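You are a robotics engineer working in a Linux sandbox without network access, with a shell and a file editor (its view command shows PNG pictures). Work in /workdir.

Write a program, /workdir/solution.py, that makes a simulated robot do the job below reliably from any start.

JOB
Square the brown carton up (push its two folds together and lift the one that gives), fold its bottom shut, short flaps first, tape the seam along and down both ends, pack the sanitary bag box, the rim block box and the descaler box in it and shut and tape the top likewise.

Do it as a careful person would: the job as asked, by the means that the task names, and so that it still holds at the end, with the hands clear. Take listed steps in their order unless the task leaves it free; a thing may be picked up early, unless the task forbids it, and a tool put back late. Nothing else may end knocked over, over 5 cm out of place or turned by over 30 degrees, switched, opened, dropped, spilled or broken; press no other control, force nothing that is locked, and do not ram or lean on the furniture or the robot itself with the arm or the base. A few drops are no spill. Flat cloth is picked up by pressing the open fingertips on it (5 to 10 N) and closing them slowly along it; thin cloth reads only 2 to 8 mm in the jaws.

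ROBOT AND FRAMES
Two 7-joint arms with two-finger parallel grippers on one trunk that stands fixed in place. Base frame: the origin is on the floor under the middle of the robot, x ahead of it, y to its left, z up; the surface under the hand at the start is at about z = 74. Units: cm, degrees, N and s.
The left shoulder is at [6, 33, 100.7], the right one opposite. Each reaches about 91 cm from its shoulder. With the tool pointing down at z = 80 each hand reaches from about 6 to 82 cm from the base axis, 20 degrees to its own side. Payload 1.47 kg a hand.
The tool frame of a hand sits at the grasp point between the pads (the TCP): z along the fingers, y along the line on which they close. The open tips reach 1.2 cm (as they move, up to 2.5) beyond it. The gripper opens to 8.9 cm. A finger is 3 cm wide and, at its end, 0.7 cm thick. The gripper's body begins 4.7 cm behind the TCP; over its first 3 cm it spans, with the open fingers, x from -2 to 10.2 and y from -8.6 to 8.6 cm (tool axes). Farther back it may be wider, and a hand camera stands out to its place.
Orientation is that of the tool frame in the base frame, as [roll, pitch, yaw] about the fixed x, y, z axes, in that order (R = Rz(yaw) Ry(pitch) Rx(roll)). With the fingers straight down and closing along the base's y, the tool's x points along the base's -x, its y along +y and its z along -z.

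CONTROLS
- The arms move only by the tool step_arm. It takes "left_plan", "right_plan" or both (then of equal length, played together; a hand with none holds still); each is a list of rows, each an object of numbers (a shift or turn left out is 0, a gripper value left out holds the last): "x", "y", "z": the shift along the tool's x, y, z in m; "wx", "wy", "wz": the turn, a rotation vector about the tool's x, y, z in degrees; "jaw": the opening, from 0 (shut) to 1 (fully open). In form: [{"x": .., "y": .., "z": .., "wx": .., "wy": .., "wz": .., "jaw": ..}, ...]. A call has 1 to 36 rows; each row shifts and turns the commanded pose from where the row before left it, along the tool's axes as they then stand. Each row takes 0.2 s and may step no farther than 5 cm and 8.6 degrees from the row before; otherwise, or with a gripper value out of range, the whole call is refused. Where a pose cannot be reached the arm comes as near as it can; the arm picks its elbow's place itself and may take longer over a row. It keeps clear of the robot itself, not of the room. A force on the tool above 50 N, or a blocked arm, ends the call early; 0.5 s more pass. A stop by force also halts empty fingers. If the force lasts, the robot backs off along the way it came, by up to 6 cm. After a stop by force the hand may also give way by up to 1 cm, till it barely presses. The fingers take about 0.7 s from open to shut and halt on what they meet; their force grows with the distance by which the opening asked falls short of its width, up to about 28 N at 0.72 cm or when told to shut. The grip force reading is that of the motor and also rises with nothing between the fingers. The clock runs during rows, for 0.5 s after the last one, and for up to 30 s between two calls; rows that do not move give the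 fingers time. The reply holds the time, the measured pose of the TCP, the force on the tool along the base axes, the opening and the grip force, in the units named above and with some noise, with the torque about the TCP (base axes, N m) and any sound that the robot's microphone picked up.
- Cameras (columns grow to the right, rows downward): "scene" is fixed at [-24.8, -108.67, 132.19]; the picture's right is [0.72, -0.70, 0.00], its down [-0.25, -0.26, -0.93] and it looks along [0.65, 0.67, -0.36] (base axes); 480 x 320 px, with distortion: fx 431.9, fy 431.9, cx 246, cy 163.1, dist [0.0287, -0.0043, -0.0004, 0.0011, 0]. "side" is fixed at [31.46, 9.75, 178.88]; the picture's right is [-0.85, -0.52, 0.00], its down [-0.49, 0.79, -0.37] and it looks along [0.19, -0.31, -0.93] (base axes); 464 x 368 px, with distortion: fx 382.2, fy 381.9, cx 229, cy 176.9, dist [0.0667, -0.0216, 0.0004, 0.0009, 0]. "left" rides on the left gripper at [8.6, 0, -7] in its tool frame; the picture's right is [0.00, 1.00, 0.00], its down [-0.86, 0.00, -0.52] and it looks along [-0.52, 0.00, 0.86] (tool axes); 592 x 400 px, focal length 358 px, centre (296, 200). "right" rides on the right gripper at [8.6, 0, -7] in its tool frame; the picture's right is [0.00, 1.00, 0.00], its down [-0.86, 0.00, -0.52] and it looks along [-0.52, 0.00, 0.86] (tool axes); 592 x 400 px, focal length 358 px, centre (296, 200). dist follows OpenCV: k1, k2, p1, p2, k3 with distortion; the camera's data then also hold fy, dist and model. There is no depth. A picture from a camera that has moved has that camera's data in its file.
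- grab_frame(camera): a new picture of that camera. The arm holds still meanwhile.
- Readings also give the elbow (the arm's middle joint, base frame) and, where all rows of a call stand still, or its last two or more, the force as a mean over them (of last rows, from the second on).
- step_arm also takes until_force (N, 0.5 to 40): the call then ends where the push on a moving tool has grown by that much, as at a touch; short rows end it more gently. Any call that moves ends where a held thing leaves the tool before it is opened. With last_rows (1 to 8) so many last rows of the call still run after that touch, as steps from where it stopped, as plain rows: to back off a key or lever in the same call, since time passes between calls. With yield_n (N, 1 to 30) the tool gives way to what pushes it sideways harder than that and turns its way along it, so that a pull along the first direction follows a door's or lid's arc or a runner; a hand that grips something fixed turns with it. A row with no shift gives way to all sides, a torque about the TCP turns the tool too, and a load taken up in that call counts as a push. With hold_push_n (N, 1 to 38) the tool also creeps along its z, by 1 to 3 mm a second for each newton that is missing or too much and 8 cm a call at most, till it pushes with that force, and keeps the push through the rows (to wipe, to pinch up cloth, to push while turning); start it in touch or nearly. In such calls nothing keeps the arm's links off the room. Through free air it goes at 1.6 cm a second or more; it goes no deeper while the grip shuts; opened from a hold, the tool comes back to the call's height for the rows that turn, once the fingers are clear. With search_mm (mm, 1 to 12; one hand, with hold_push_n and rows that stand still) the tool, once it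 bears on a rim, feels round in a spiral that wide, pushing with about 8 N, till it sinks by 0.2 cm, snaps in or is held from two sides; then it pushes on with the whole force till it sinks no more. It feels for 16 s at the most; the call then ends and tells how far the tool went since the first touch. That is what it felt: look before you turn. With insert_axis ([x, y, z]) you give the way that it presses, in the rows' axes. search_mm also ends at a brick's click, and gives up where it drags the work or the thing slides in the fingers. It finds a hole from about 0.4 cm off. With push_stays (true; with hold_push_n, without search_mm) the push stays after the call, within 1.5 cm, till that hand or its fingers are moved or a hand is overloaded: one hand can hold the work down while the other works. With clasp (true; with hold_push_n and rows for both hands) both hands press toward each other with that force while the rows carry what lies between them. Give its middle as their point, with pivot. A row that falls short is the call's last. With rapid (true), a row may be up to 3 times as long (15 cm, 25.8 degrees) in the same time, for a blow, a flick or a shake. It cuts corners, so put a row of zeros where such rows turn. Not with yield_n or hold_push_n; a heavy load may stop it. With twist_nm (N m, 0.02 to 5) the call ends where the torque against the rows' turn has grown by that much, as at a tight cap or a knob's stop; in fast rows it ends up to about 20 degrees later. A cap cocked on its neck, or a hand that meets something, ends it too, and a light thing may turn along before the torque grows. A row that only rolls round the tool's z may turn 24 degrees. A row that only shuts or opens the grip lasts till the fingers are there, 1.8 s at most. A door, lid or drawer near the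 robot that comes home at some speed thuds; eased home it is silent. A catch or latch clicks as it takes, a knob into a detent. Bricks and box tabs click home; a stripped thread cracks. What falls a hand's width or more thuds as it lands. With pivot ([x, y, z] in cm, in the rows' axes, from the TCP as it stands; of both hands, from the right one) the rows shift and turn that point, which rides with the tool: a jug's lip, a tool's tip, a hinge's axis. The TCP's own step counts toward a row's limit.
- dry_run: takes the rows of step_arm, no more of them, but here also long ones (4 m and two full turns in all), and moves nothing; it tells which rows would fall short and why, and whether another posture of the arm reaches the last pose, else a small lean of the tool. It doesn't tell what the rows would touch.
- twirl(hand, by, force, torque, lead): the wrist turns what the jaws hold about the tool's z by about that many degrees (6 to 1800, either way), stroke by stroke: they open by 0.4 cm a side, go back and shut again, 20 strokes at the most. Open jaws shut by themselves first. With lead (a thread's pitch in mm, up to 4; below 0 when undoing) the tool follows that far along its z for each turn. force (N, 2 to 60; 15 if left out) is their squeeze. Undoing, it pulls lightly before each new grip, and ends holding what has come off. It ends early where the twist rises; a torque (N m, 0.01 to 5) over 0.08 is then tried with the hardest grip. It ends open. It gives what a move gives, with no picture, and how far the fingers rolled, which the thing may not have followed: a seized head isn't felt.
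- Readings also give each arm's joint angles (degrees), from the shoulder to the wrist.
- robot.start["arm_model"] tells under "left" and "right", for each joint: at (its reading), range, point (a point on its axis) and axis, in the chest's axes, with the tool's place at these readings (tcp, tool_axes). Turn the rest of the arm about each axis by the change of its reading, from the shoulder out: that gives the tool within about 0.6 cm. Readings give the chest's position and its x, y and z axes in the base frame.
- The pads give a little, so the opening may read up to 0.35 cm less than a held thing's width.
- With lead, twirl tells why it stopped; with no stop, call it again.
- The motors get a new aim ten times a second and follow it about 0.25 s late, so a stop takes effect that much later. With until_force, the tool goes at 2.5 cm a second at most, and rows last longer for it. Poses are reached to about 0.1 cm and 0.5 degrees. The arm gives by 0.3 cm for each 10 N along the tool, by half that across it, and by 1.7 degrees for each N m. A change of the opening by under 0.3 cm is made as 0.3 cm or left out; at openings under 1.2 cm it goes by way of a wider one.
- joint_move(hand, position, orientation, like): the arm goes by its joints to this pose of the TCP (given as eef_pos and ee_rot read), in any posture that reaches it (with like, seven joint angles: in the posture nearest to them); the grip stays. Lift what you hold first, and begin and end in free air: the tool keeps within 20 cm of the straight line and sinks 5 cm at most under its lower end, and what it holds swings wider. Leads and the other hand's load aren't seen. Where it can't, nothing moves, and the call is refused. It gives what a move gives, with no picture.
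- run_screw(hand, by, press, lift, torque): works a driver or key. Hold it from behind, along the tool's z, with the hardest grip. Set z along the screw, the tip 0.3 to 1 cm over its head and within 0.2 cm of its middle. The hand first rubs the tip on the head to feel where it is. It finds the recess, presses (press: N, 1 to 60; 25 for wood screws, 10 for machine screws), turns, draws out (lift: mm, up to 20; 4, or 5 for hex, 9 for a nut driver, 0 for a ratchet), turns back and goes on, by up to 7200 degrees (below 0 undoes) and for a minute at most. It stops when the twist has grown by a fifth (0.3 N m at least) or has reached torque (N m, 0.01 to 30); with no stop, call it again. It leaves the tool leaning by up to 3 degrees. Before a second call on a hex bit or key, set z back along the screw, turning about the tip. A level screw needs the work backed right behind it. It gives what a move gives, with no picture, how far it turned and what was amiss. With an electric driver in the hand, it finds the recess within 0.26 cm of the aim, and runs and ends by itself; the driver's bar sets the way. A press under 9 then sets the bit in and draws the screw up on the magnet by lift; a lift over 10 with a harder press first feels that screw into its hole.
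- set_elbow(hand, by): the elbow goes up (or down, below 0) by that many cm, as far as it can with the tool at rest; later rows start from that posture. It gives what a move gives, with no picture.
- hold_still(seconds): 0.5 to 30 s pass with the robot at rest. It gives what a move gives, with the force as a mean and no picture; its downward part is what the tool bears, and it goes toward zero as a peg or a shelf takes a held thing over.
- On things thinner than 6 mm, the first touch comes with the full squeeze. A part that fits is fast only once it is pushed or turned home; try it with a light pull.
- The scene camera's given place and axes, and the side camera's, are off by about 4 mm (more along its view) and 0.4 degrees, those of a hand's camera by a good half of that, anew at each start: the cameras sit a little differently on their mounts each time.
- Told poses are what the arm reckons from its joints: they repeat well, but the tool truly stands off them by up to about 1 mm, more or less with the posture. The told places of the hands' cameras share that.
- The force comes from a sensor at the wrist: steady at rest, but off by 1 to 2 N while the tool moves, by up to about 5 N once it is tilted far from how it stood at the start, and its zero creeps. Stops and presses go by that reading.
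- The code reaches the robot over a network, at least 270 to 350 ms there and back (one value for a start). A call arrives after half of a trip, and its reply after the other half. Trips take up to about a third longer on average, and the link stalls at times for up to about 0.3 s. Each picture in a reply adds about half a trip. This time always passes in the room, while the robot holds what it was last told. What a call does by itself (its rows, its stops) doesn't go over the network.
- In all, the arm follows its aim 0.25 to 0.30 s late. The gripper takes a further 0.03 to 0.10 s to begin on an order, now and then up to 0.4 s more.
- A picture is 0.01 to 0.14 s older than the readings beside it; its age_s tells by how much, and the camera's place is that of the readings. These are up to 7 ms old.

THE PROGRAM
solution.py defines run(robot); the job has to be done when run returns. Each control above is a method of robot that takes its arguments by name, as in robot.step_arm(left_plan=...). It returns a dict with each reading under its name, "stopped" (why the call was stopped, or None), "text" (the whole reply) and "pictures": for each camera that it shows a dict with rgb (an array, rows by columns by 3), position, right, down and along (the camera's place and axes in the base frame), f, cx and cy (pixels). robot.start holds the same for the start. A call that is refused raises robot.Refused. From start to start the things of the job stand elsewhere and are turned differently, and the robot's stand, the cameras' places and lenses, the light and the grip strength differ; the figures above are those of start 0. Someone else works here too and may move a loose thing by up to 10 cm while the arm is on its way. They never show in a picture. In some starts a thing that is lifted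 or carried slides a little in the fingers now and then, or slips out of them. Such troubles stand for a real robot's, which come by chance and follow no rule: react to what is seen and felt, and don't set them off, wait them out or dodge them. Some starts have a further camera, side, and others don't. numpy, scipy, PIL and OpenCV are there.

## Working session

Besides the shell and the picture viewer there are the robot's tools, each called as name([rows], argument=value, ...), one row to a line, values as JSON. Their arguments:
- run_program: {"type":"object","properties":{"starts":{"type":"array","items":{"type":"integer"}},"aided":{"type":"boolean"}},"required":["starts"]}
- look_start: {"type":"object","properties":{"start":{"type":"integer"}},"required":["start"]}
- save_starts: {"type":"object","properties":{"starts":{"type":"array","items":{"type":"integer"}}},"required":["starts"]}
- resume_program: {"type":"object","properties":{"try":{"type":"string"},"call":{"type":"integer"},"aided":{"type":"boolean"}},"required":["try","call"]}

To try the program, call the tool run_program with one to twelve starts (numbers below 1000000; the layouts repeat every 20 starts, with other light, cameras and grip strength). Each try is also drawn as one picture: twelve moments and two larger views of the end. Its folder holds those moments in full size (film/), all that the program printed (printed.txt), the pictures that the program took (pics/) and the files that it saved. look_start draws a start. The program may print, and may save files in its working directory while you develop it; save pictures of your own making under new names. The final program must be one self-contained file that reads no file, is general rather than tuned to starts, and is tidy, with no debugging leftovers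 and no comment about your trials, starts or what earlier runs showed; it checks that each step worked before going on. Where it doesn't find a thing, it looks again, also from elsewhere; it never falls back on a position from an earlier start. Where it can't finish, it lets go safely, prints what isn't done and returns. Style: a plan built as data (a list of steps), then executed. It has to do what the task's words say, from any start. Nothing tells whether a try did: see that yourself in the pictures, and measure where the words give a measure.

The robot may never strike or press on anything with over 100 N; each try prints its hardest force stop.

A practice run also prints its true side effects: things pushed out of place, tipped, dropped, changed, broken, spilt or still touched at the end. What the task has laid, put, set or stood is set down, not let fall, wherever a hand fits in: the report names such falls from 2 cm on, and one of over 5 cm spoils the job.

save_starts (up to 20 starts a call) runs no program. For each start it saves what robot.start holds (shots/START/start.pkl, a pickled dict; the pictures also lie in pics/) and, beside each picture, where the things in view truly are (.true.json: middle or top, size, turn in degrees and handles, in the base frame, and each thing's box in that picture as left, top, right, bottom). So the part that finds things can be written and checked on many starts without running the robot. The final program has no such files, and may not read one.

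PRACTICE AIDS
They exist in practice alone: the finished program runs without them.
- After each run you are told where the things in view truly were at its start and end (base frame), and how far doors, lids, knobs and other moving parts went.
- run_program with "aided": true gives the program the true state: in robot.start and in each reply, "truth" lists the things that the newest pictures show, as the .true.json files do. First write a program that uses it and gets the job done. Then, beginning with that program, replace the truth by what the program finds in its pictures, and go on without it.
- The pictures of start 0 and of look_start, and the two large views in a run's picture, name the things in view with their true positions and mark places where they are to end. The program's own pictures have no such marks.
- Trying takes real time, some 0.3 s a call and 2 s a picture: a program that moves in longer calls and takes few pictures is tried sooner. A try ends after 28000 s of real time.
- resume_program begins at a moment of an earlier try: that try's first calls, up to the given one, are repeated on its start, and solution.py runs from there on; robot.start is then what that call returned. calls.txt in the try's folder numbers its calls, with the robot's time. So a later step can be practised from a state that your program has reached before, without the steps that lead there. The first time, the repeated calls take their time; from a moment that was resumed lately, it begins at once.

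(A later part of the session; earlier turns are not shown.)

View /workdir/v/a.png

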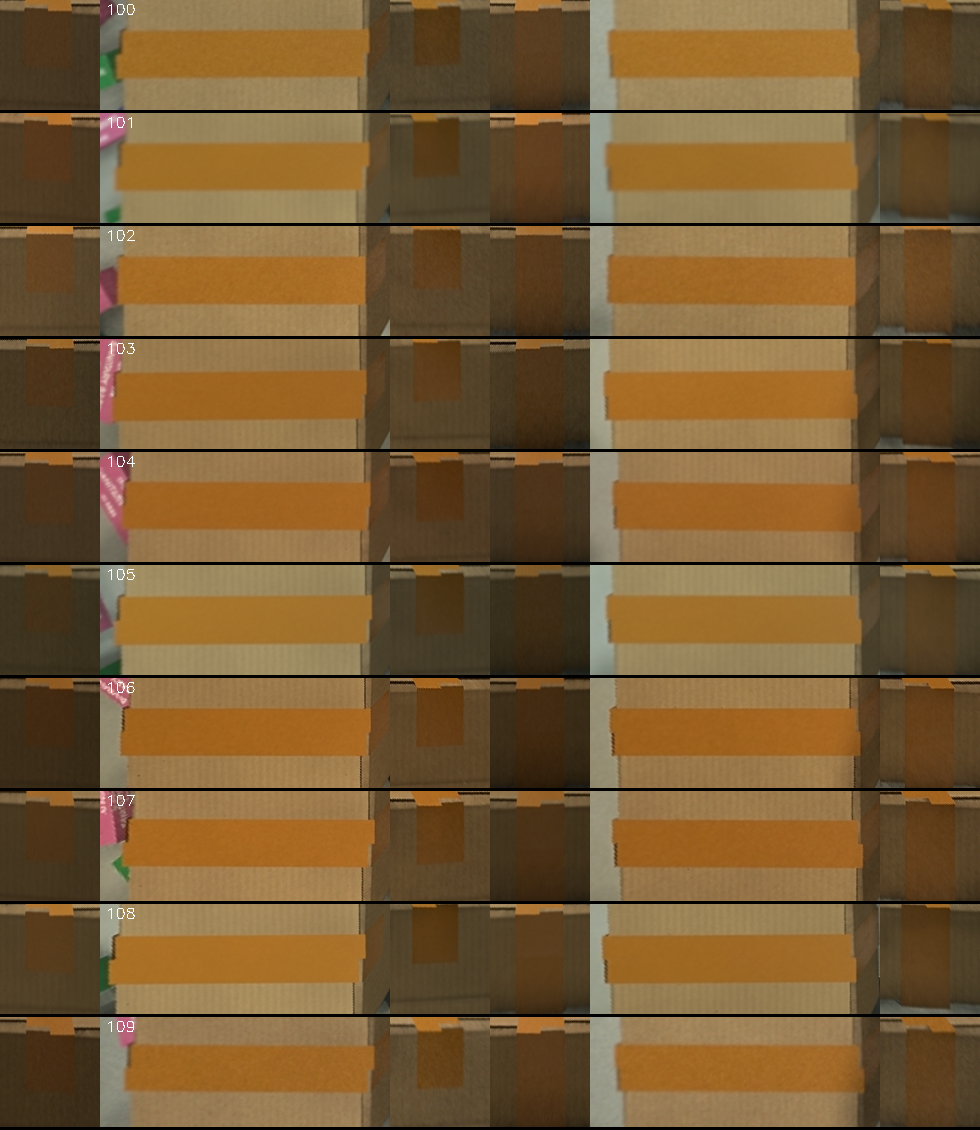

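run_program(starts=[110,111,112,113,114,115,116,117,118,119], aided=false)

```text
start 110: the program ran to its end; ended at 810 s after 356 calls; force stops 0; side effects: none; picture: runs/076_start110/film.png
truly, at the start (base frame, cm): brown carton middle [50.5, -16.5, 74.2], turned -90.0 degrees; sanitary bag box middle [61.2, 4.8, 75.4], turned -121.0 degrees; brown carton inside top [46.0, -16.5, 82.8], turned -90.0 degrees; rim block box middle [39.9, 10.3, 76.0], turned -54.0 degrees; descaler box middle [51.5, 8.0, 76.3], turned -90.0 degrees; brown carton left bottom flap middle [41.5, -13.0, 74.9], turned to 0.0 degrees (shut 90.0, open 0.0); brown carton front bottom flap middle [41.1, -16.5, 74.2], turned to 0.0 degrees (shut 90.0, open 0.0); brown carton left wall middle [50.5, -13.0, 74.9], turned to 2.0 degrees (shut 90.0, open 0.0); brown carton back bottom flap middle [41.1, -33.5, 75.2], turned to 0.0 degrees (shut 90.0, open 0.0); brown carton back wall middle [50.5, -33.5, 75.2], turned to 178.0 degrees (shut 90.0, open 0.0); brown carton right bottom flap middle [41.5, -37.0, 74.5], turned to -0.0 degrees (shut 90.0, open 0.0); brown carton left top flap middle [59.5, -13.0, 74.9], turned to 0.0 degrees (shut 90.0, open 0.0); brown carton right wall middle [50.5, -37.0, 74.5], turned to 2.0 degrees (shut 90.0, open 0.0); brown carton front top flap middle [59.9, -16.5, 74.2], turned to 0.0 degrees (shut 90.0, open 0.0); brown carton back top flap middle [59.9, -33.5, 75.2], turned to 0.0 degrees (shut 90.0, open 0.0); brown carton right top flap middle [59.5, -37.0, 74.5], turned to -0.0 degrees (shut 90.0, open 0.0)
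truly, at the end (base frame, cm): brown carton middle [50.1, -24.4, 79.2], turned -122.0 degrees; sanitary bag box middle [46.0, -13.2, 76.1], turned 147.0 degrees; brown carton inside top [42.7, -19.8, 74.8], turned -122.0 degrees; rim block box middle [37.8, -27.0, 76.7], turned -30.0 degrees; descaler box middle [42.1, -20.0, 76.7], turned 148.0 degrees; brown carton left top flap middle [46.9, -13.4, 83.9], turned to 90.0 degrees (shut 90.0, open 0.0); brown carton right top flap middle [38.3, -26.6, 83.9], turned to 90.0 degrees (shut 90.0, open 0.0); brown carton back top flap middle [38.8, -17.9, 84.3], turned to 90.2 degrees (shut 90.0, open 0.0); brown carton left wall middle [49.1, -9.7, 79.2], turned to 88.3 degrees (shut 90.0, open 0.0); brown carton front top flap middle [46.4, -22.1, 84.3], turned to 90.2 degrees (shut 90.0, open 0.0); brown carton right wall middle [36.1, -30.3, 79.2], turned to 88.3 degrees (shut 90.0, open 0.0)
truly, parts that move: brown carton left bottom flap turns from 90 (shut) to 0 (open) degrees: 0 at the start, 0 to 115.4 on the way, 89.7 at the end; brown carton front bottom flap turns from 90 (shut) to 0 (open) degrees: 0 at the start, 0 to 90.3 on the way, 90 at the end; brown carton left wall turns from 90 (shut) to 0 (open) degrees: 2 at the start, 2 to 135 on the way, 88.3 at the end; brown carton back bottom flap turns from 90 (shut) to 0 (open) degrees: 0 at the start, -7.9 to 90.3 on the way, 90 at the end; brown carton back wall turns from 90 (shut) to 0 (open) degrees: 178 at the start, 45 to 178 on the way, 91.7 at the end; brown carton right bottom flap turns from 90 (shut) to 0 (open) degrees: -0 at the start, -0 to 119.1 on the way, 89.7 at the end; brown carton left top flap turns from 90 (shut) to 0 (open) degrees: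 0 at the start, -0.5 to 116.9 on the way, 90 at the end; brown carton right wall turns from 90 (shut) to 0 (open) degrees: 2 at the start, 2 to 135 on the way, 88.3 at the end
The carton is packed, shut and taped.

start 111: the program ran to its end; ended at 846 s after 379 calls; force stops 0; side effects: none; picture: runs/076_start111/film.png
truly, at the start (base frame, cm): brown carton middle [45.4, -17.0, 74.2], turned -67.0 degrees; sanitary bag box middle [54.0, 9.2, 75.4], turned -66.0 degrees; brown carton inside top [41.3, -18.7, 82.8], turned -67.0 degrees; rim block box middle [30.1, 13.3, 76.0], turned -18.0 degrees; descaler box middle [42.2, 14.7, 76.3], turned -173.0 degrees; brown carton left bottom flap middle [35.7, -17.3, 74.9], turned to 0.0 degrees (shut 90.0, open 0.0); brown carton front bottom flap middle [36.8, -20.6, 74.2], turned to 0.0 degrees (shut 90.0, open 0.0); brown carton left top flap middle [52.3, -10.2, 74.9], turned to 0.0 degrees (shut 90.0, open 0.0); brown carton left wall middle [44.0, -13.7, 74.9], turned to 2.0 degrees (shut 90.0, open 0.0); brown carton back bottom flap middle [43.4, -36.3, 75.2], turned to 0.0 degrees (shut 90.0, open 0.0); brown carton back wall middle [52.1, -32.6, 75.2], turned to 178.0 degrees (shut 90.0, open 0.0); brown carton right bottom flap middle [45.2, -39.3, 74.5], turned to -0.0 degrees (shut 90.0, open 0.0); brown carton front top flap middle [54.0, -13.3, 74.2], turned to 0.0 degrees (shut 90.0, open 0.0); brown carton right wall middle [53.4, -35.8, 74.5], turned to 2.0 degrees (shut 90.0, open 0.0); brown carton back top flap middle [60.7, -28.9, 75.2], turned to 0.0 degrees (shut 90.0, open 0.0); brown carton right top flap middle [61.7, -32.3, 74.5], turned to -0.0 degrees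 (shut 90.0, open 0.0)
truly, at the end (base frame, cm): brown carton middle [51.4, -24.6, 79.2], turned -121.0 degrees; sanitary bag box middle [47.5, -13.0, 76.1], turned 148.0 degrees; brown carton inside top [44.0, -20.1, 74.8], turned -121.0 degrees; rim block box middle [39.2, -27.0, 76.7], turned -30.0 degrees; descaler box middle [43.5, -20.1, 76.6], turned 149.0 degrees; brown carton left top flap middle [48.0, -13.6, 83.9], turned to 90.0 degrees (shut 90.0, open 0.0); brown carton right top flap middle [39.8, -27.0, 83.9], turned to 90.0 degrees (shut 90.0, open 0.0); brown carton back top flap middle [40.1, -18.2, 84.3], turned to 90.3 degrees (shut 90.0, open 0.0); brown carton left wall middle [50.2, -9.9, 79.2], turned to 88.7 degrees (shut 90.0, open 0.0); brown carton front top flap middle [47.7, -22.4, 84.3], turned to 90.2 degrees (shut 90.0, open 0.0); brown carton right wall middle [37.6, -30.7, 79.2], turned to 88.7 degrees (shut 90.0, open 0.0); red tape gun middle [45.4, -55.8, 76.9], turned -8.0 degrees; brown carton back wall middle [36.4, -16.0, 79.2], turned to 91.3 degrees (shut 90.0, open 0.0)
truly, parts that move: brown carton left bottom flap turns from 90 (shut) to 0 (open) degrees: 0 at the start, -0.8 to 117 on the way, 89.7 at the end; brown carton front bottom flap turns from 90 (shut) to 0 (open) degrees: 0 at the start, 0 to 90.3 on the way, 90 at the end; brown carton left top flap turns from 90 (shut) to 0 (open) degrees: 0 at the start, -0.3 to 116.1 on the way, 90 at the end; brown carton left wall turns from 90 (shut) to 0 (open) degrees: 2 at the start, 2 to 135 on the way, 88.7 at the end; brown carton back bottom flap turns from 90 (shut) to 0 (open) degrees: 0 at the start, -8.4 to 90.3 on the way, 90 at the end; brown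 carton back wall turns from 90 (shut) to 0 (open) degrees: 178 at the start, 45 to 178 on the way, 91.3 at the end; brown carton right bottom flap turns from 90 (shut) to 0 (open) degrees: -0 at the start, -0.4 to 120.4 on the way, 89.7 at the end; brown carton front top flap turns from 90 (shut) to 0 (open) degrees: 0 at the start, -49.8 to 90.3 on the way, 90.2 at the end
Could not pack the sanitary bag box: a move was stopped: stopped in row 6 (left hand): the held thing left the tool; the commanded pose is now the measured one.
The carton is packed, shut and taped.

start 112: the program ran to its end; ended at 802 s after 366 calls; force stops 0; side effects: none; picture: runs/076_start112/film.png
truly, at the start (base frame, cm): brown carton middle [45.5, -1.5, 74.2], turned -90.0 degrees; sanitary bag box middle [56.5, 24.0, 75.4], turned -90.0 degrees; brown carton inside top [41.0, -1.5, 82.8], turned -90.0 degrees; rim block box middle [34.8, 18.9, 76.0], turned -103.0 degrees; descaler box middle [47.7, 21.2, 76.3], turned -54.0 degrees; brown carton back top flap middle [54.9, -18.5, 75.2], turned to 0.0 degrees (shut 90.0, open 0.0); carton leaflet middle [75.5, -10.0, 87.3], turned -90.0 degrees; brown carton back wall middle [45.5, -18.5, 75.2], turned to 178.0 degrees (shut 90.0, open 0.0); brown carton front top flap middle [54.9, -1.5, 74.2], turned to 0.0 degrees (shut 90.0, open 0.0); red tape gun middle [50.5, -42.9, 76.9], turned 0.0 degrees; brown carton left top flap middle [54.5, 2.0, 74.9], turned to 0.0 degrees (shut 90.0, open 0.0); brown carton back bottom flap middle [36.1, -18.5, 75.2], turned to 0.0 degrees (shut 90.0, open 0.0); brown carton left wall middle [45.5, 2.0, 74.9], turned to 2.0 degrees (shut 90.0, open 0.0); brown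 carton left bottom flap middle [36.5, 2.0, 74.9], turned to 0.0 degrees (shut 90.0, open 0.0); brown carton front bottom flap middle [36.1, -1.5, 74.2], turned to 0.0 degrees (shut 90.0, open 0.0)
truly, at the end (base frame, cm): brown carton middle [51.0, -24.5, 79.2], turned -123.0 degrees; sanitary bag box middle [47.6, -13.1, 76.1], turned 146.0 degrees; brown carton inside top [43.8, -19.7, 74.8], turned -123.0 degrees; rim block box middle [38.8, -26.5, 76.7], turned 146.0 degrees; descaler box middle [43.3, -19.8, 76.6], turned -34.0 degrees; brown carton left top flap middle [48.0, -13.4, 83.9], turned to 90.0 degrees (shut 90.0, open 0.0); brown carton right top flap middle [39.2, -26.5, 83.9], turned to 90.0 degrees (shut 90.0, open 0.0); brown carton back top flap middle [39.8, -17.8, 84.3], turned to 90.3 degrees (shut 90.0, open 0.0); brown carton left wall middle [50.3, -9.7, 79.2], turned to 88.3 degrees (shut 90.0, open 0.0); brown carton front top flap middle [47.4, -22.1, 84.3], turned to 90.2 degrees (shut 90.0, open 0.0); brown carton right wall middle [37.0, -30.2, 79.2], turned to 88.3 degrees (shut 90.0, open 0.0); red tape gun middle [50.5, -42.9, 76.9], turned 1.0 degrees; brown carton back wall middle [36.2, -15.4, 79.2], turned to 91.7 degrees (shut 90.0, open 0.0)
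truly, parts that move: brown carton back top flap turns from 90 (shut) to 0 (open) degrees: 0 at the start, -46.6 to 90.3 on the way, 90.3 at the end; brown carton back wall turns from 90 (shut) to 0 (open) degrees: 178 at the start, 45 to 178 on the way, 91.7 at the end; brown carton front top flap turns from 90 (shut) to 0 (open) degrees: 0 at the start, -50.7 to 90.3 on the way, 90.2 at the end; brown carton left top flap turns from 90 (shut) to 0 (open) degrees: 0 at the start, -0.3 to 116.8 on the way, 90 at the end; brown carton back bottom flap turns from 90 (shut) to 0 (open) degrees: 0 at the start, -8 to 90.3 on the way, 90 at the end; brown carton left wall turns from 90 (shut) to 0 (open) degrees: 2 at the start, 2 to 135 on the way, 88.3 at the end; brown carton left bottom flap turns from 90 (shut) to 0 (open) degrees: 0 at the start, 0 to 118.1 on the way, 89.7 at the end; brown carton front bottom flap turns from 90 (shut) to 0 (open) degrees: 0 at the start, 0 to 90.3 on the way, 90 at the end
Could not stand the carton up: the left arm did not take the posture that was asked for.
The carton is packed, shut and taped.

start 113: the program ran to its end; ended at 791 s after 355 calls; force stops 0; side effects: none; picture: runs/076_start113/film.png
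truly, at the start (base frame, cm): brown carton middle [45.5, -21.5, 74.2], turned -90.0 degrees; sanitary bag box middle [60.5, 6.5, 75.4], turned -143.0 degrees; brown carton inside top [41.0, -21.5, 82.8], turned -90.0 degrees; rim block box middle [32.8, 2.8, 76.0], turned 46.0 degrees; descaler box middle [46.7, -0.1, 76.3], turned -132.0 degrees; brown carton back wall middle [45.5, -38.5, 75.2], turned to 178.0 degrees (shut 90.0, open 0.0); brown carton back top flap middle [54.9, -38.5, 75.2], turned to 0.0 degrees (shut 90.0, open 0.0); brown carton right wall middle [45.5, -42.0, 74.5], turned to 2.0 degrees (shut 90.0, open 0.0); brown carton right top flap middle [54.5, -42.0, 74.5], turned to -0.0 degrees (shut 90.0, open 0.0); brown carton back bottom flap middle [36.1, -38.5, 75.2], turned to 0.0 degrees (shut 90.0, open 0.0); brown carton right bottom flap middle [36.5, -42.0, 74.5], turned to -0.0 degrees (shut 90.0, open 0.0); brown carton front top flap middle [54.9, -21.5, 74.2], turned to 0.0 degrees (shut 90.0, open 0.0); brown carton left wall middle [45.5, -18.0, 74.9], turned to 2.0 degrees (shut 90.0, open 0.0); brown carton left top flap middle [54.5, -18.0, 74.9], turned to 0.0 degrees (shut 90.0, open 0.0); brown carton front bottom flap middle [36.1, -21.5, 74.2], turned to 0.0 degrees (shut 90.0, open 0.0); brown carton left bottom flap middle [36.5, -18.0, 74.9], turned to 0.0 degrees (shut 90.0, open 0.0)
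truly, at the end (base frame, cm): brown carton middle [51.4, -25.4, 79.2], turned -122.0 degrees; sanitary bag box middle [47.5, -13.8, 76.1], turned 148.0 degrees; brown carton inside top [44.1, -20.8, 74.8], turned -122.0 degrees; rim block box middle [39.2, -27.6, 76.7], turned -32.0 degrees; descaler box middle [43.4, -20.5, 76.6], turned 148.0 degrees; brown carton left top flap middle [48.2, -14.4, 83.9], turned to 90.0 degrees (shut 90.0, open 0.0); brown carton right top flap middle [39.7, -27.6, 83.9], turned to 90.0 degrees (shut 90.0, open 0.0); brown carton back top flap middle [40.1, -18.9, 84.3], turned to 90.3 degrees (shut 90.0, open 0.0); brown carton left wall middle [50.4, -10.6, 79.2], turned to 88.3 degrees (shut 90.0, open 0.0); brown carton front top flap middle [47.8, -23.1, 84.3], turned to 90.2 degrees (shut 90.0, open 0.0); brown carton right wall middle [37.5, -31.3, 79.2], turned to 88.3 degrees (shut 90.0, open 0.0)
truly, parts that move: brown carton back wall turns from 90 (shut) to 0 (open) degrees: 178 at the start, 45 to 178 on the way, 91.7 at the end; brown carton back top flap turns from 90 (shut) to 0 (open) degrees: 0 at the start, -46.6 to 90.3 on the way, 90.3 at the end; brown carton right wall turns from 90 (shut) to 0 (open) degrees: 2 at the start, 2 to 135 on the way, 88.3 at the end; brown carton right top flap turns from 90 (shut) to 0 (open) degrees: -0 at the start, -0 to 120.6 on the way, 90 at the end; brown carton back bottom flap turns from 90 (shut) to 0 (open) degrees: 0 at the start, -8.1 to 90.3 on the way, 90 at the end; brown carton right bottom flap turns from 90 (shut) to 0 (open) degrees: -0 at the start, -0.5 to 118.3 on the way, 89.7 at the end; brown carton front top flap turns from 90 (shut) to 0 (open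) degrees: 0 at the start, -49.9 to 90.3 on the way, 90.2 at the end; brown carton left wall turns from 90 (shut) to 0 (open) degrees: 2 at the start, 2 to 135 on the way, 88.3 at the end
The carton is packed, shut and taped.

start 114: the program ran to its end; ended at 791 s after 356 calls; force stops 0; side effects: none; picture: runs/076_start114/film.png
truly, at the start (base frame, cm): brown carton middle [36.4, -9.8, 74.2], turned -82.0 degrees; sanitary bag box middle [53.8, 19.7, 75.4], turned -136.0 degrees; brown carton inside top [32.0, -10.4, 82.8], turned -82.0 degrees; rim block box middle [30.8, 17.2, 76.0], turned -96.0 degrees; descaler box middle [40.8, 20.8, 76.3], turned -34.0 degrees; brown carton back top flap middle [48.1, -25.2, 75.2], turned to 0.0 degrees (shut 90.0, open 0.0); brown carton back wall middle [38.8, -26.6, 75.2], turned to 178.0 degrees (shut 90.0, open 0.0); brown carton front top flap middle [45.7, -8.4, 74.2], turned to 0.0 degrees (shut 90.0, open 0.0); brown carton right top flap middle [48.2, -28.8, 74.5], turned to -0.0 degrees (shut 90.0, open 0.0); brown carton right wall middle [39.4, -30.1, 74.5], turned to 2.0 degrees (shut 90.0, open 0.0); brown carton left top flap middle [44.8, -5.0, 74.9], turned to 0.0 degrees (shut 90.0, open 0.0); brown carton left wall middle [35.9, -6.3, 74.9], turned to 2.0 degrees (shut 90.0, open 0.0); carton leaflet middle [66.4, -10.8, 87.3], turned -86.0 degrees; brown carton back bottom flap middle [29.6, -27.9, 75.2], turned to 0.0 degrees (shut 90.0, open 0.0); brown carton front bottom flap middle [27.1, -11.1, 74.2], turned to 0.0 degrees (shut 90.0, open 0.0); brown carton right bottom flap middle [30.4, -31.3, 74.5], turned to -0.0 degrees (shut 90.0, open 0.0)
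truly, at the end (base frame, cm): brown carton middle [48.6, -25.2, 79.2], turned -124.0 degrees; sanitary bag box middle [45.5, -13.7, 76.1], turned 146.0 degrees; brown carton inside top [41.4, -20.4, 74.8], turned -124.0 degrees; rim block box middle [36.2, -27.0, 76.7], turned 146.0 degrees; descaler box middle [40.9, -20.2, 76.6], turned -35.0 degrees; brown carton left top flap middle [45.7, -14.1, 83.9], turned to 90.0 degrees (shut 90.0, open 0.0); brown carton right top flap middle [36.7, -27.0, 83.9], turned to 90.0 degrees (shut 90.0, open 0.0); brown carton front top flap middle [45.0, -22.8, 84.3], turned to 90.2 degrees (shut 90.0, open 0.0); brown carton back top flap middle [37.5, -18.3, 84.3], turned to 90.3 degrees (shut 90.0, open 0.0); brown carton left wall middle [48.0, -10.5, 79.2], turned to 88.3 degrees (shut 90.0, open 0.0); carton leaflet middle [66.4, -10.8, 87.3], turned -86.0 degrees; brown carton right wall middle [34.4, -30.7, 79.2], turned to 88.3 degrees (shut 90.0, open 0.0); red tape gun middle [47.5, -50.2, 76.9], turned -1.0 degrees
truly, parts that move: brown carton back top flap turns from 90 (shut) to 0 (open) degrees: 0 at the start, -47.5 to 90.3 on the way, 90.3 at the end; brown carton back wall turns from 90 (shut) to 0 (open) degrees: 178 at the start, 45 to 178 on the way, 91.7 at the end; brown carton front top flap turns from 90 (shut) to 0 (open) degrees: 0 at the start, -50 to 90.3 on the way, 90.2 at the end; brown carton right top flap turns from 90 (shut) to 0 (open) degrees: -0 at the start, -0 to 117.8 on the way, 90 at the end; brown carton right wall turns from 90 (shut) to 0 (open) degrees: 2 at the start, 2 to 135 on the way, 88.3 at the end; brown carton left top flap turns from 90 (shut) to 0 (open) degrees: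 0 at the start, -0.2 to 119.6 on the way, 90 at the end; brown carton left wall turns from 90 (shut) to 0 (open) degrees: 2 at the start, 2 to 135 on the way, 88.3 at the end; brown carton back bottom flap turns from 90 (shut) to 0 (open) degrees: 0 at the start, -8 to 90.3 on the way, 90 at the end
The carton is packed, shut and taped.

start 115: the program ran to its end; ended at 792 s after 356 calls; force stops 0; side effects: none; picture: runs/076_start115/film.png
truly, at the start (base frame, cm): brown carton middle [45.5, -21.5, 74.2], turned -90.0 degrees; sanitary bag box middle [58.2, -0.6, 75.4], turned -40.0 degrees; brown carton inside top [41.0, -21.5, 82.8], turned -90.0 degrees; rim block box middle [38.3, 3.2, 76.0], turned -113.0 degrees; descaler box middle [46.5, 3.0, 76.3], turned -90.0 degrees; brown carton back wall middle [45.5, -38.5, 75.2], turned to 178.0 degrees (shut 90.0, open 0.0); brown carton back bottom flap middle [36.1, -38.5, 75.2], turned to 0.0 degrees (shut 90.0, open 0.0); brown carton right wall middle [45.5, -42.0, 74.5], turned to 2.0 degrees (shut 90.0, open 0.0); brown carton right bottom flap middle [36.5, -42.0, 74.5], turned to -0.0 degrees (shut 90.0, open 0.0); brown carton back top flap middle [54.9, -38.5, 75.2], turned to 0.0 degrees (shut 90.0, open 0.0); brown carton right top flap middle [54.5, -42.0, 74.5], turned to -0.0 degrees (shut 90.0, open 0.0); brown carton front bottom flap middle [36.1, -21.5, 74.2], turned to 0.0 degrees (shut 90.0, open 0.0); brown carton left wall middle [45.5, -18.0, 74.9], turned to 2.0 degrees (shut 90.0, open 0.0); brown carton left bottom flap middle [36.5, -18.0, 74.9], turned to 0.0 degrees (shut 90.0, open 0.0); brown carton front top flap middle [54.9, -21.5, 74.2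], turned to 0.0 degrees (shut 90.0, open 0.0); brown carton left top flap middle [54.5, -18.0, 74.9], turned to 0.0 degrees (shut 90.0, open 0.0)
truly, at the end (base frame, cm): brown carton middle [51.7, -25.0, 79.2], turned -122.0 degrees; sanitary bag box middle [48.3, -13.7, 76.1], turned -34.0 degrees; brown carton inside top [44.3, -20.4, 74.8], turned -122.0 degrees; rim block box middle [39.1, -27.0, 76.7], turned 149.0 degrees; descaler box middle [43.8, -20.4, 76.6], turned 148.0 degrees; brown carton left top flap middle [48.4, -13.9, 83.9], turned to 90.0 degrees (shut 90.0, open 0.0); brown carton right top flap middle [40.0, -27.2, 83.9], turned to 90.0 degrees (shut 90.0, open 0.0); brown carton back top flap middle [40.4, -18.4, 84.3], turned to 90.3 degrees (shut 90.0, open 0.0); brown carton left wall middle [50.6, -10.2, 79.2], turned to 88.7 degrees (shut 90.0, open 0.0); brown carton front top flap middle [48.0, -22.7, 84.3], turned to 90.2 degrees (shut 90.0, open 0.0); brown carton right wall middle [37.8, -30.9, 79.2], turned to 88.7 degrees (shut 90.0, open 0.0); brown carton back wall middle [36.7, -16.1, 79.2], turned to 91.3 degrees (shut 90.0, open 0.0)
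truly, parts that move: brown carton back wall turns from 90 (shut) to 0 (open) degrees: 178 at the start, 45 to 178 on the way, 91.3 at the end; brown carton back bottom flap turns from 90 (shut) to 0 (open) degrees: 0 at the start, -8 to 90.3 on the way, 90 at the end; brown carton right wall turns from 90 (shut) to 0 (open) degrees: 2 at the start, 2 to 135 on the way, 88.7 at the end; brown carton right bottom flap turns from 90 (shut) to 0 (open) degrees: -0 at the start, -0.4 to 121.2 on the way, 89.7 at the end; brown carton back top flap turns from 90 (shut) to 0 (open) degrees: 0 at the start, -46.4 to 90.3 on the way, 90.3 at the end; brown carton right top flap turns from 90 (shut) to 0 (open) degrees: -0 at the start, -0 to 120.2 on the way, 90 at the end; brown carton front bottom flap turns from 90 (shut) to 0 (open) degrees: 0 at the start, 0 to 90.3 on the way, 90 at the end; brown carton left wall turns from 90 (shut) to 0 (open) degrees: 2 at the start, 2 to 135 on the way, 88.7 at the end
The carton is packed, shut and taped.

start 116: the program ran to its end; ended at 864 s after 393 calls; force stops 0; side effects: none; picture: runs/076_start116/film.png
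truly, at the start (base frame, cm): brown carton middle [45.6, -15.7, 74.2], turned -53.0 degrees; sanitary bag box middle [63.4, 8.9, 75.4], turned -72.0 degrees; brown carton inside top [42.0, -18.3, 82.8], turned -53.0 degrees; rim block box middle [38.1, 8.8, 76.0], turned 109.0 degrees; descaler box middle [49.7, 10.8, 76.3], turned 111.0 degrees; brown carton back bottom flap middle [48.2, -34.9, 75.2], turned to 0.0 degrees (shut 90.0, open 0.0); brown carton right bottom flap middle [50.7, -37.5, 74.5], turned to -0.0 degrees (shut 90.0, open 0.0); brown carton back wall middle [55.8, -29.3, 75.2], turned to 178.0 degrees (shut 90.0, open 0.0); brown carton front bottom flap middle [38.1, -21.3, 74.2], turned to 0.0 degrees (shut 90.0, open 0.0); brown carton left bottom flap middle [36.3, -18.2, 74.9], turned to 0.0 degrees (shut 90.0, open 0.0); brown carton right wall middle [57.9, -32.1, 74.5], turned to 2.0 degrees (shut 90.0, open 0.0); brown carton left top flap middle [50.7, -7.5, 74.9], turned to 0.0 degrees (shut 90.0, open 0.0); brown carton left wall middle [43.5, -12.9, 74.9], turned to 2.0 degrees (shut 90.0, open 0.0); brown carton front top flap middle [53.1, -10.0, 74.2], turned to 0.0 degrees (shut 90.0, open 0.0); brown carton back top flap middle [63.3, -23.6, 75.2], turned to 0.0 degrees (shut 90.0, open 0.0); brown carton right top flap middle [65.1, -26.7, 74.5], turned to -0.0 degrees (shut 90.0, open 0.0)
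truly, at the end (base frame, cm): brown carton middle [50.8, -24.9, 79.2], turned -124.0 degrees; sanitary bag box middle [47.2, -13.6, 76.1], turned 145.0 degrees; brown carton inside top [43.6, -20.1, 74.8], turned -124.0 degrees; rim block box middle [38.4, -27.0, 76.7], turned -33.0 degrees; descaler box middle [42.7, -20.2, 76.6], turned -34.0 degrees; brown carton left top flap middle [47.9, -13.8, 83.9], turned to 90.0 degrees (shut 90.0, open 0.0); brown carton right top flap middle [39.0, -26.8, 83.9], turned to 90.0 degrees (shut 90.0, open 0.0); brown carton back top flap middle [39.6, -18.1, 84.3], turned to 90.3 degrees (shut 90.0, open 0.0); brown carton left wall middle [50.2, -10.1, 79.2], turned to 88.3 degrees (shut 90.0, open 0.0); brown carton front top flap middle [47.2, -22.5, 84.3], turned to 90.2 degrees (shut 90.0, open 0.0); brown carton right wall middle [36.6, -30.4, 79.2], turned to 88.3 degrees (shut 90.0, open 0.0); brown carton back wall middle [36.1, -15.7, 79.2], turned to 91.7 degrees (shut 90.0, open 0.0)
truly, parts that move: brown carton back bottom flap turns from 90 (shut) to 0 (open) degrees: 0 at the start, -8 to 90.3 on the way, 90 at the end; brown carton right bottom flap turns from 90 (shut) to 0 (open) degrees: -0 at the start, -0.1 to 120.1 on the way, 89.7 at the end; brown carton back wall turns from 90 (shut) to 0 (open) degrees: 178 at the start, 45 to 178 on the way, 91.7 at the end; brown carton front bottom flap turns from 90 (shut) to 0 (open) degrees: 0 at the start, 0 to 90.2 on the way, 90 at the end; brown carton left bottom flap turns from 90 (shut) to 0 (open) degrees: 0 at the start, -0.2 to 116.8 on the way, 89.7 at the end; brown carton right wall turns from 90 (shut) to 0 (open) degrees: 2 at the start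, 2 to 135 on the way, 88.3 at the end; brown carton left top flap turns from 90 (shut) to 0 (open) degrees: 0 at the start, -0.4 to 113.7 on the way, 90 at the end; brown carton left wall turns from 90 (shut) to 0 (open) degrees: 2 at the start, 2 to 135 on the way, 88.3 at the end
Could not pack the descaler box: the fingers met something at the descaler box.
Could not pack the descaler box: a move was stopped: stopped in row 5 (left hand): the held thing left the tool; the commanded pose is now the measured one.
The carton is packed, shut and taped.

start 117: the program ran to its end; ended at 841 s after 381 calls; force stops 0; side effects: none; picture: runs/076_start117/film.png
truly, at the start (base frame, cm): brown carton middle [40.7, -15.8, 74.2], turned -90.0 degrees; sanitary bag box middle [51.5, 14.0, 75.4], turned -90.0 degrees; brown carton inside top [36.2, -15.8, 82.8], turned -90.0 degrees; rim block box middle [34.3, 8.1, 76.0], turned 82.0 degrees; descaler box middle [41.5, 13.0, 76.3], turned -90.0 degrees; brown carton back wall middle [40.8, -32.7, 75.2], turned to 178.0 degrees (shut 90.0, open 0.0); brown carton back bottom flap middle [31.4, -32.8, 75.2], turned to 0.0 degrees (shut 90.0, open 0.0); brown carton left wall middle [40.7, -12.2, 74.9], turned to 2.0 degrees (shut 90.0, open 0.0); brown carton right wall middle [40.8, -36.3, 74.5], turned to 2.0 degrees (shut 90.0, open 0.0); brown carton back top flap middle [50.2, -32.7, 75.2], turned to 0.0 degrees (shut 90.0, open 0.0); brown carton front bottom flap middle [31.3, -15.8, 74.2], turned to 0.0 degrees (shut 90.0, open 0.0); brown carton left bottom flap middle [31.7, -12.3, 74.9], turned to 0.0 degrees (shut 90.0, open 0.0); brown carton right bottom flap middle [31.8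, -36.3, 74.5], turned to -0.0 degrees (shut 90.0, open 0.0); brown carton front top flap middle [50.1, -15.7, 74.2], turned to 0.0 degrees (shut 90.0, open 0.0); brown carton left top flap middle [49.7, -12.2, 74.9], turned to 0.0 degrees (shut 90.0, open 0.0); brown carton right top flap middle [49.8, -36.2, 74.5], turned to -0.0 degrees (shut 90.0, open 0.0)
truly, at the end (base frame, cm): brown carton middle [51.3, -25.5, 79.2], turned -124.0 degrees; sanitary bag box middle [48.3, -13.9, 76.1], turned 144.0 degrees; brown carton inside top [44.1, -20.6, 74.8], turned -124.0 degrees; rim block box middle [39.6, -27.3, 76.7], turned -31.0 degrees; descaler box middle [43.2, -20.2, 76.6], turned 145.0 degrees; brown carton left top flap middle [48.5, -14.3, 83.9], turned to 90.0 degrees (shut 90.0, open 0.0); brown carton right top flap middle [39.5, -27.2, 83.9], turned to 90.0 degrees (shut 90.0, open 0.0); brown carton back top flap middle [40.3, -18.4, 84.3], turned to 90.3 degrees (shut 90.0, open 0.0); brown carton front top flap middle [47.7, -23.1, 84.3], turned to 90.2 degrees (shut 90.0, open 0.0); brown carton left wall middle [50.9, -10.7, 79.2], turned to 88.8 degrees (shut 90.0, open 0.0); brown carton right wall middle [37.1, -30.8, 79.2], turned to 88.8 degrees (shut 90.0, open 0.0); red tape gun middle [46.1, -52.9, 76.9], turned 1.0 degrees; brown carton back wall middle [36.8, -15.9, 79.2], turned to 91.2 degrees (shut 90.0, open 0.0)
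truly, parts that move: brown carton back wall turns from 90 (shut) to 0 (open) degrees: 178 at the start, 45 to 178 on the way, 91.2 at the end; brown carton back bottom flap turns from 90 (shut) to 0 (open) degrees: 0 at the start, -8 to 90.3 on the way, 90 at the end; brown carton left wall turns from 90 (shut) to 0 (open) degrees: 2 at the start, 2 to 135 on the way, 88.8 at the end; brown carton right wall turns from 90 (shut) to 0 (open) degrees: 2 at the start, 2 to 135 on the way, 88.8 at the end; brown carton back top flap turns from 90 (shut) to 0 (open) degrees: 0 at the start, -47.6 to 90.3 on the way, 90.3 at the end; brown carton front bottom flap turns from 90 (shut) to 0 (open) degrees: 0 at the start, -0.1 to 90.3 on the way, 90 at the end; brown carton left bottom flap turns from 90 (shut) to 0 (open) degrees: 0 at the start, -0.7 to 116.2 on the way, 89.7 at the end; brown carton right bottom flap turns from 90 (shut) to 0 (open) degrees: -0 at the start, -0.5 to 121.1 on the way, 89.7 at the end
Could not pack the descaler box: a move was stopped: stopped in row 7 (left hand): the held thing left the tool; the commanded pose is now the measured one.
The carton is packed, shut and taped.

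start 118: the program ran to its end; ended at 805 s after 357 calls; force stops 0; side effects: none; picture: runs/076_start118/film.png
truly, at the start (base frame, cm): brown carton middle [45.9, -13.5, 74.2], turned -95.0 degrees; sanitary bag box middle [60.1, 8.7, 75.4], turned 154.0 degrees; brown carton inside top [41.4, -13.1, 82.8], turned -95.0 degrees; rim block box middle [34.4, 9.9, 76.0], turned -61.0 degrees; descaler box middle [47.1, 8.3, 76.3], turned -71.0 degrees; brown carton back wall middle [44.4, -30.4, 75.2], turned to 178.0 degrees (shut 90.0, open 0.0); brown carton back top flap middle [53.8, -31.2, 75.2], turned to 0.0 degrees (shut 90.0, open 0.0); brown carton left wall middle [46.1, -10.0, 74.9], turned to 2.0 degrees (shut 90.0, open 0.0); brown carton back bottom flap middle [35.1, -29.6, 75.2], turned to 0.0 degrees (shut 90.0, open 0.0); brown carton front top flap middle [55.2, -14.2, 74.2], turned to 0.0 degrees (shut 90.0, open 0.0); brown carton front bottom flap middle [36.5, -12.7, 74.2], turned to 0.0 degrees (shut 90.0, open 0.0); brown carton left top flap middle [55.1, -10.7, 74.9], turned to 0.0 degrees (shut 90.0, open 0.0); brown carton left bottom flap middle [37.2, -9.2, 74.9], turned to 0.0 degrees (shut 90.0, open 0.0); carton leaflet middle [78.9, -34.9, 87.3], turned -87.0 degrees; red tape gun middle [50.9, -58.3, 76.9], turned -6.0 degrees
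truly, at the end (base frame, cm): brown carton middle [51.4, -25.2, 79.2], turned -123.0 degrees; sanitary bag box middle [47.9, -13.7, 76.1], turned 147.0 degrees; brown carton inside top [44.1, -20.5, 74.8], turned -123.0 degrees; rim block box middle [39.2, -27.2, 76.7], turned -33.0 degrees; descaler box middle [43.7, -20.5, 76.6], turned 147.0 degrees; brown carton left top flap middle [48.4, -14.2, 83.9], turned to 90.0 degrees (shut 90.0, open 0.0); brown carton right top flap middle [39.6, -27.2, 83.9], turned to 90.0 degrees (shut 90.0, open 0.0); brown carton back top flap middle [40.2, -18.5, 84.3], turned to 90.3 degrees (shut 90.0, open 0.0); brown carton left wall middle [50.6, -10.5, 79.2], turned to 88.3 degrees (shut 90.0, open 0.0); brown carton front top flap middle [47.8, -22.9, 84.3], turned to 90.2 degrees (shut 90.0, open 0.0); brown carton right wall middle [37.4, -30.9, 79.2], turned to 88.3 degrees (shut 90.0, open 0.0); brown carton back wall middle [36.6, -16.2, 79.2], turned to 91.7 degrees (shut 90.0, open 0.0)
truly, parts that move: brown carton back wall turns from 90 (shut) to 0 (open) degrees: 178 at the start, 45 to 178 on the way, 91.7 at the end; brown carton back top flap turns from 90 (shut) to 0 (open) degrees: 0 at the start, -47 to 90.3 on the way, 90.3 at the end; brown carton left wall turns from 90 (shut) to 0 (open) degrees: 2 at the start, 2 to 135 on the way, 88.3 at the end; brown carton back bottom flap turns from 90 (shut) to 0 (open) degrees: 0 at the start, -7.8 to 90.3 on the way, 90 at the end; brown carton front top flap turns from 90 (shut) to 0 (open) degrees: 0 at the start, -51.2 to 90.3 on the way, 90.2 at the end; brown carton front bottom flap turns from 90 (shut) to 0 (open) degrees: 0 at the start, 0 to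 90.3 on the way, 90 at the end; brown carton left top flap turns from 90 (shut) to 0 (open) degrees: 0 at the start, -0.4 to 114.8 on the way, 90 at the end; brown carton left bottom flap turns from 90 (shut) to 0 (open) degrees: 0 at the start, -0.1 to 115.7 on the way, 89.7 at the end
The carton is packed, shut and taped.

start 119: the program ran to its end; ended at 809 s after 356 calls; force stops 0; side effects: none; picture: runs/076_start119/film.png
truly, at the start (base frame, cm): brown carton middle [38.6, -14.2, 74.2], turned -97.0 degrees; sanitary bag box middle [55.3, 16.6, 75.4], turned -150.0 degrees; brown carton inside top [34.2, -13.6, 82.8], turned -97.0 degrees; rim block box middle [29.2, 13.5, 76.0], turned 122.0 degrees; descaler box middle [39.9, 12.8, 76.3], turned -99.0 degrees; brown carton back top flap middle [45.7, -32.3, 75.2], turned to 0.0 degrees (shut 90.0, open 0.0); brown carton back wall middle [36.4, -31.1, 75.2], turned to 178.0 degrees (shut 90.0, open 0.0); brown carton front top flap middle [47.9, -15.4, 74.2], turned to 0.0 degrees (shut 90.0, open 0.0); brown carton back bottom flap middle [27.1, -29.8, 75.2], turned to 0.0 degrees (shut 90.0, open 0.0); brown carton left top flap middle [48.0, -11.9, 74.9], turned to 0.0 degrees (shut 90.0, open 0.0); brown carton left wall middle [39.1, -10.7, 74.9], turned to 2.0 degrees (shut 90.0, open 0.0); brown carton front bottom flap middle [29.3, -13.0, 74.2], turned to 0.0 degrees (shut 90.0, open 0.0); brown carton left bottom flap middle [30.2, -9.6, 74.9], turned to 0.0 degrees (shut 90.0, open 0.0); red tape gun middle [48.0, -51.3, 76.9], turned 3.0 degrees; carton leaflet middle [80.0, -22.7, 87.3], turned -89.0 degrees
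truly, at the end (base frame, cm): brown carton middle [49.1, -25.0, 79.2], turned -121.0 degrees; sanitary bag box middle [45.7, -13.7, 76.1], turned 149.0 degrees; brown carton inside top [41.7, -20.5, 74.8], turned -121.0 degrees; rim block box middle [37.1, -27.4, 76.7], turned 151.0 degrees; descaler box middle [41.2, -20.5, 76.6], turned 149.0 degrees; brown carton left top flap middle [45.7, -13.9, 83.9], turned to 90.0 degrees (shut 90.0, open 0.0); brown carton right top flap middle [37.4, -27.3, 83.9], turned to 90.0 degrees (shut 90.0, open 0.0); brown carton front top flap middle [45.4, -22.7, 84.3], turned to 90.2 degrees (shut 90.0, open 0.0); brown carton left wall middle [47.8, -10.2, 79.2], turned to 88.7 degrees (shut 90.0, open 0.0); brown carton back top flap middle [37.7, -18.6, 84.3], turned to 90.3 degrees (shut 90.0, open 0.0); brown carton right wall middle [35.3, -31.1, 79.2], turned to 88.7 degrees (shut 90.0, open 0.0); red tape gun middle [47.1, -51.7, 76.9], turned 3.0 degrees
truly, parts that move: brown carton back top flap turns from 90 (shut) to 0 (open) degrees: 0 at the start, -45.8 to 90.3 on the way, 90.3 at the end; brown carton back wall turns from 90 (shut) to 0 (open) degrees: 178 at the start, 45 to 178 on the way, 91.3 at the end; brown carton front top flap turns from 90 (shut) to 0 (open) degrees: 0 at the start, -49.4 to 90.3 on the way, 90.2 at the end; brown carton back bottom flap turns from 90 (shut) to 0 (open) degrees: 0 at the start, -7.8 to 90.3 on the way, 90 at the end; brown carton left top flap turns from 90 (shut) to 0 (open) degrees: 0 at the start, -0.3 to 116.3 on the way, 90 at the end; brown carton left wall turns from 90 (shut) to 0 (open) degrees: 2 at the start, 2 to 135 on the way, 88.7 at the end; brown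 carton front bottom flap turns from 90 (shut) to 0 (open) degrees: 0 at the start, 0 to 90.3 on the way, 90 at the end; brown carton left bottom flap turns from 90 (shut) to 0 (open) degrees: 0 at the start, -0.2 to 117.8 on the way, 89.7 at the end
The carton is packed, shut and taped.
```

```bash
cd /workdir; python3 vf.py 076; md5sum solution.py
```

```text
076_start110 | standing tails 6.2 5.8 | upright tails 8.8 8.8
076_start111 | standing tails 6.0 6.0 | upright tails 8.8 8.8
076_start112 | standing tails 6.0 5.4 | upright tails 8.8 8.8
076_start113 | standing tails 5.6 5.4 | upright tails 8.8 8.8
076_start114 | standing tails 5.8 5.4 | upright tails 8.8 8.8
076_start115 | standing tails 6.4 6.0 | upright tails 8.8 8.8
076_start116 | standing tails 6.0 5.6 | upright tails 8.8 8.8
076_start117 | standing tails 6.0 6.2 | upright tails 8.8 8.8
076_start118 | standing tails 6.2 6.0 | upright tails 8.8 8.8
076_start119 | standing tails 6.2 5.8 | upright tails 8.8 8.8
3dc86ff9025111d076f36acddcf2af3f  solution.py
```

View /workdir/v/a.png

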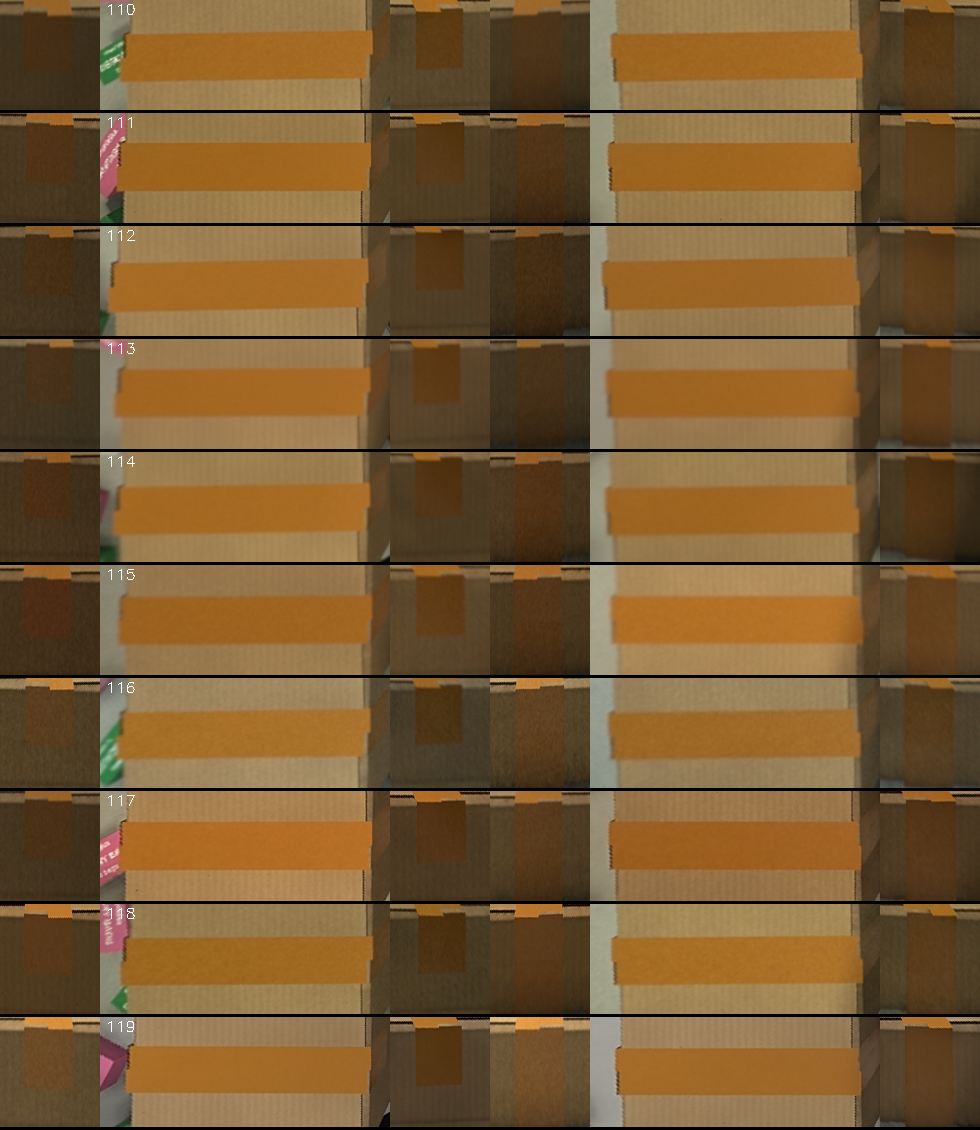

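View /workdir/runs/076_start116/film.png

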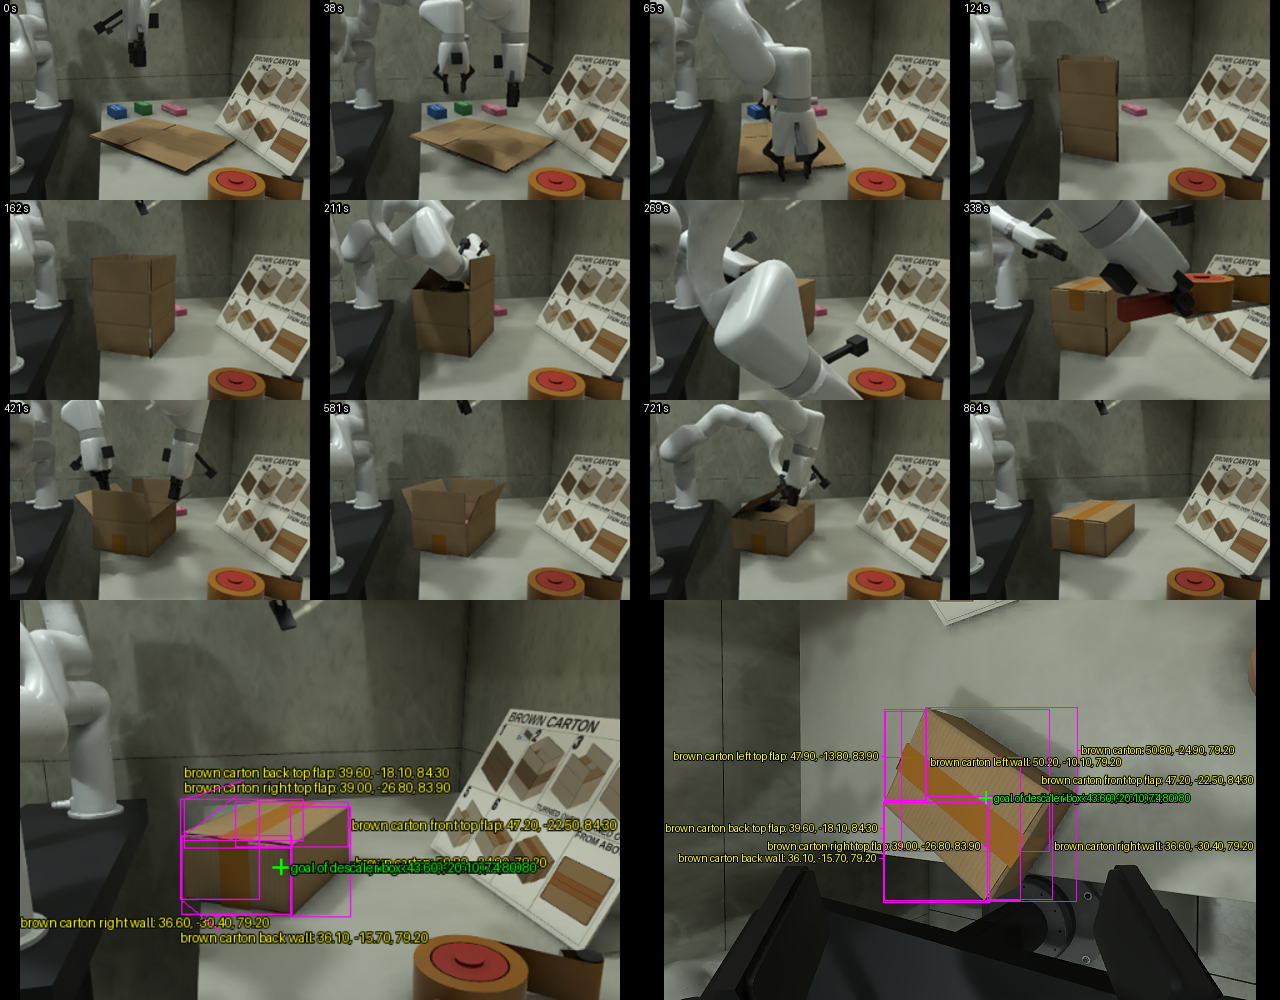

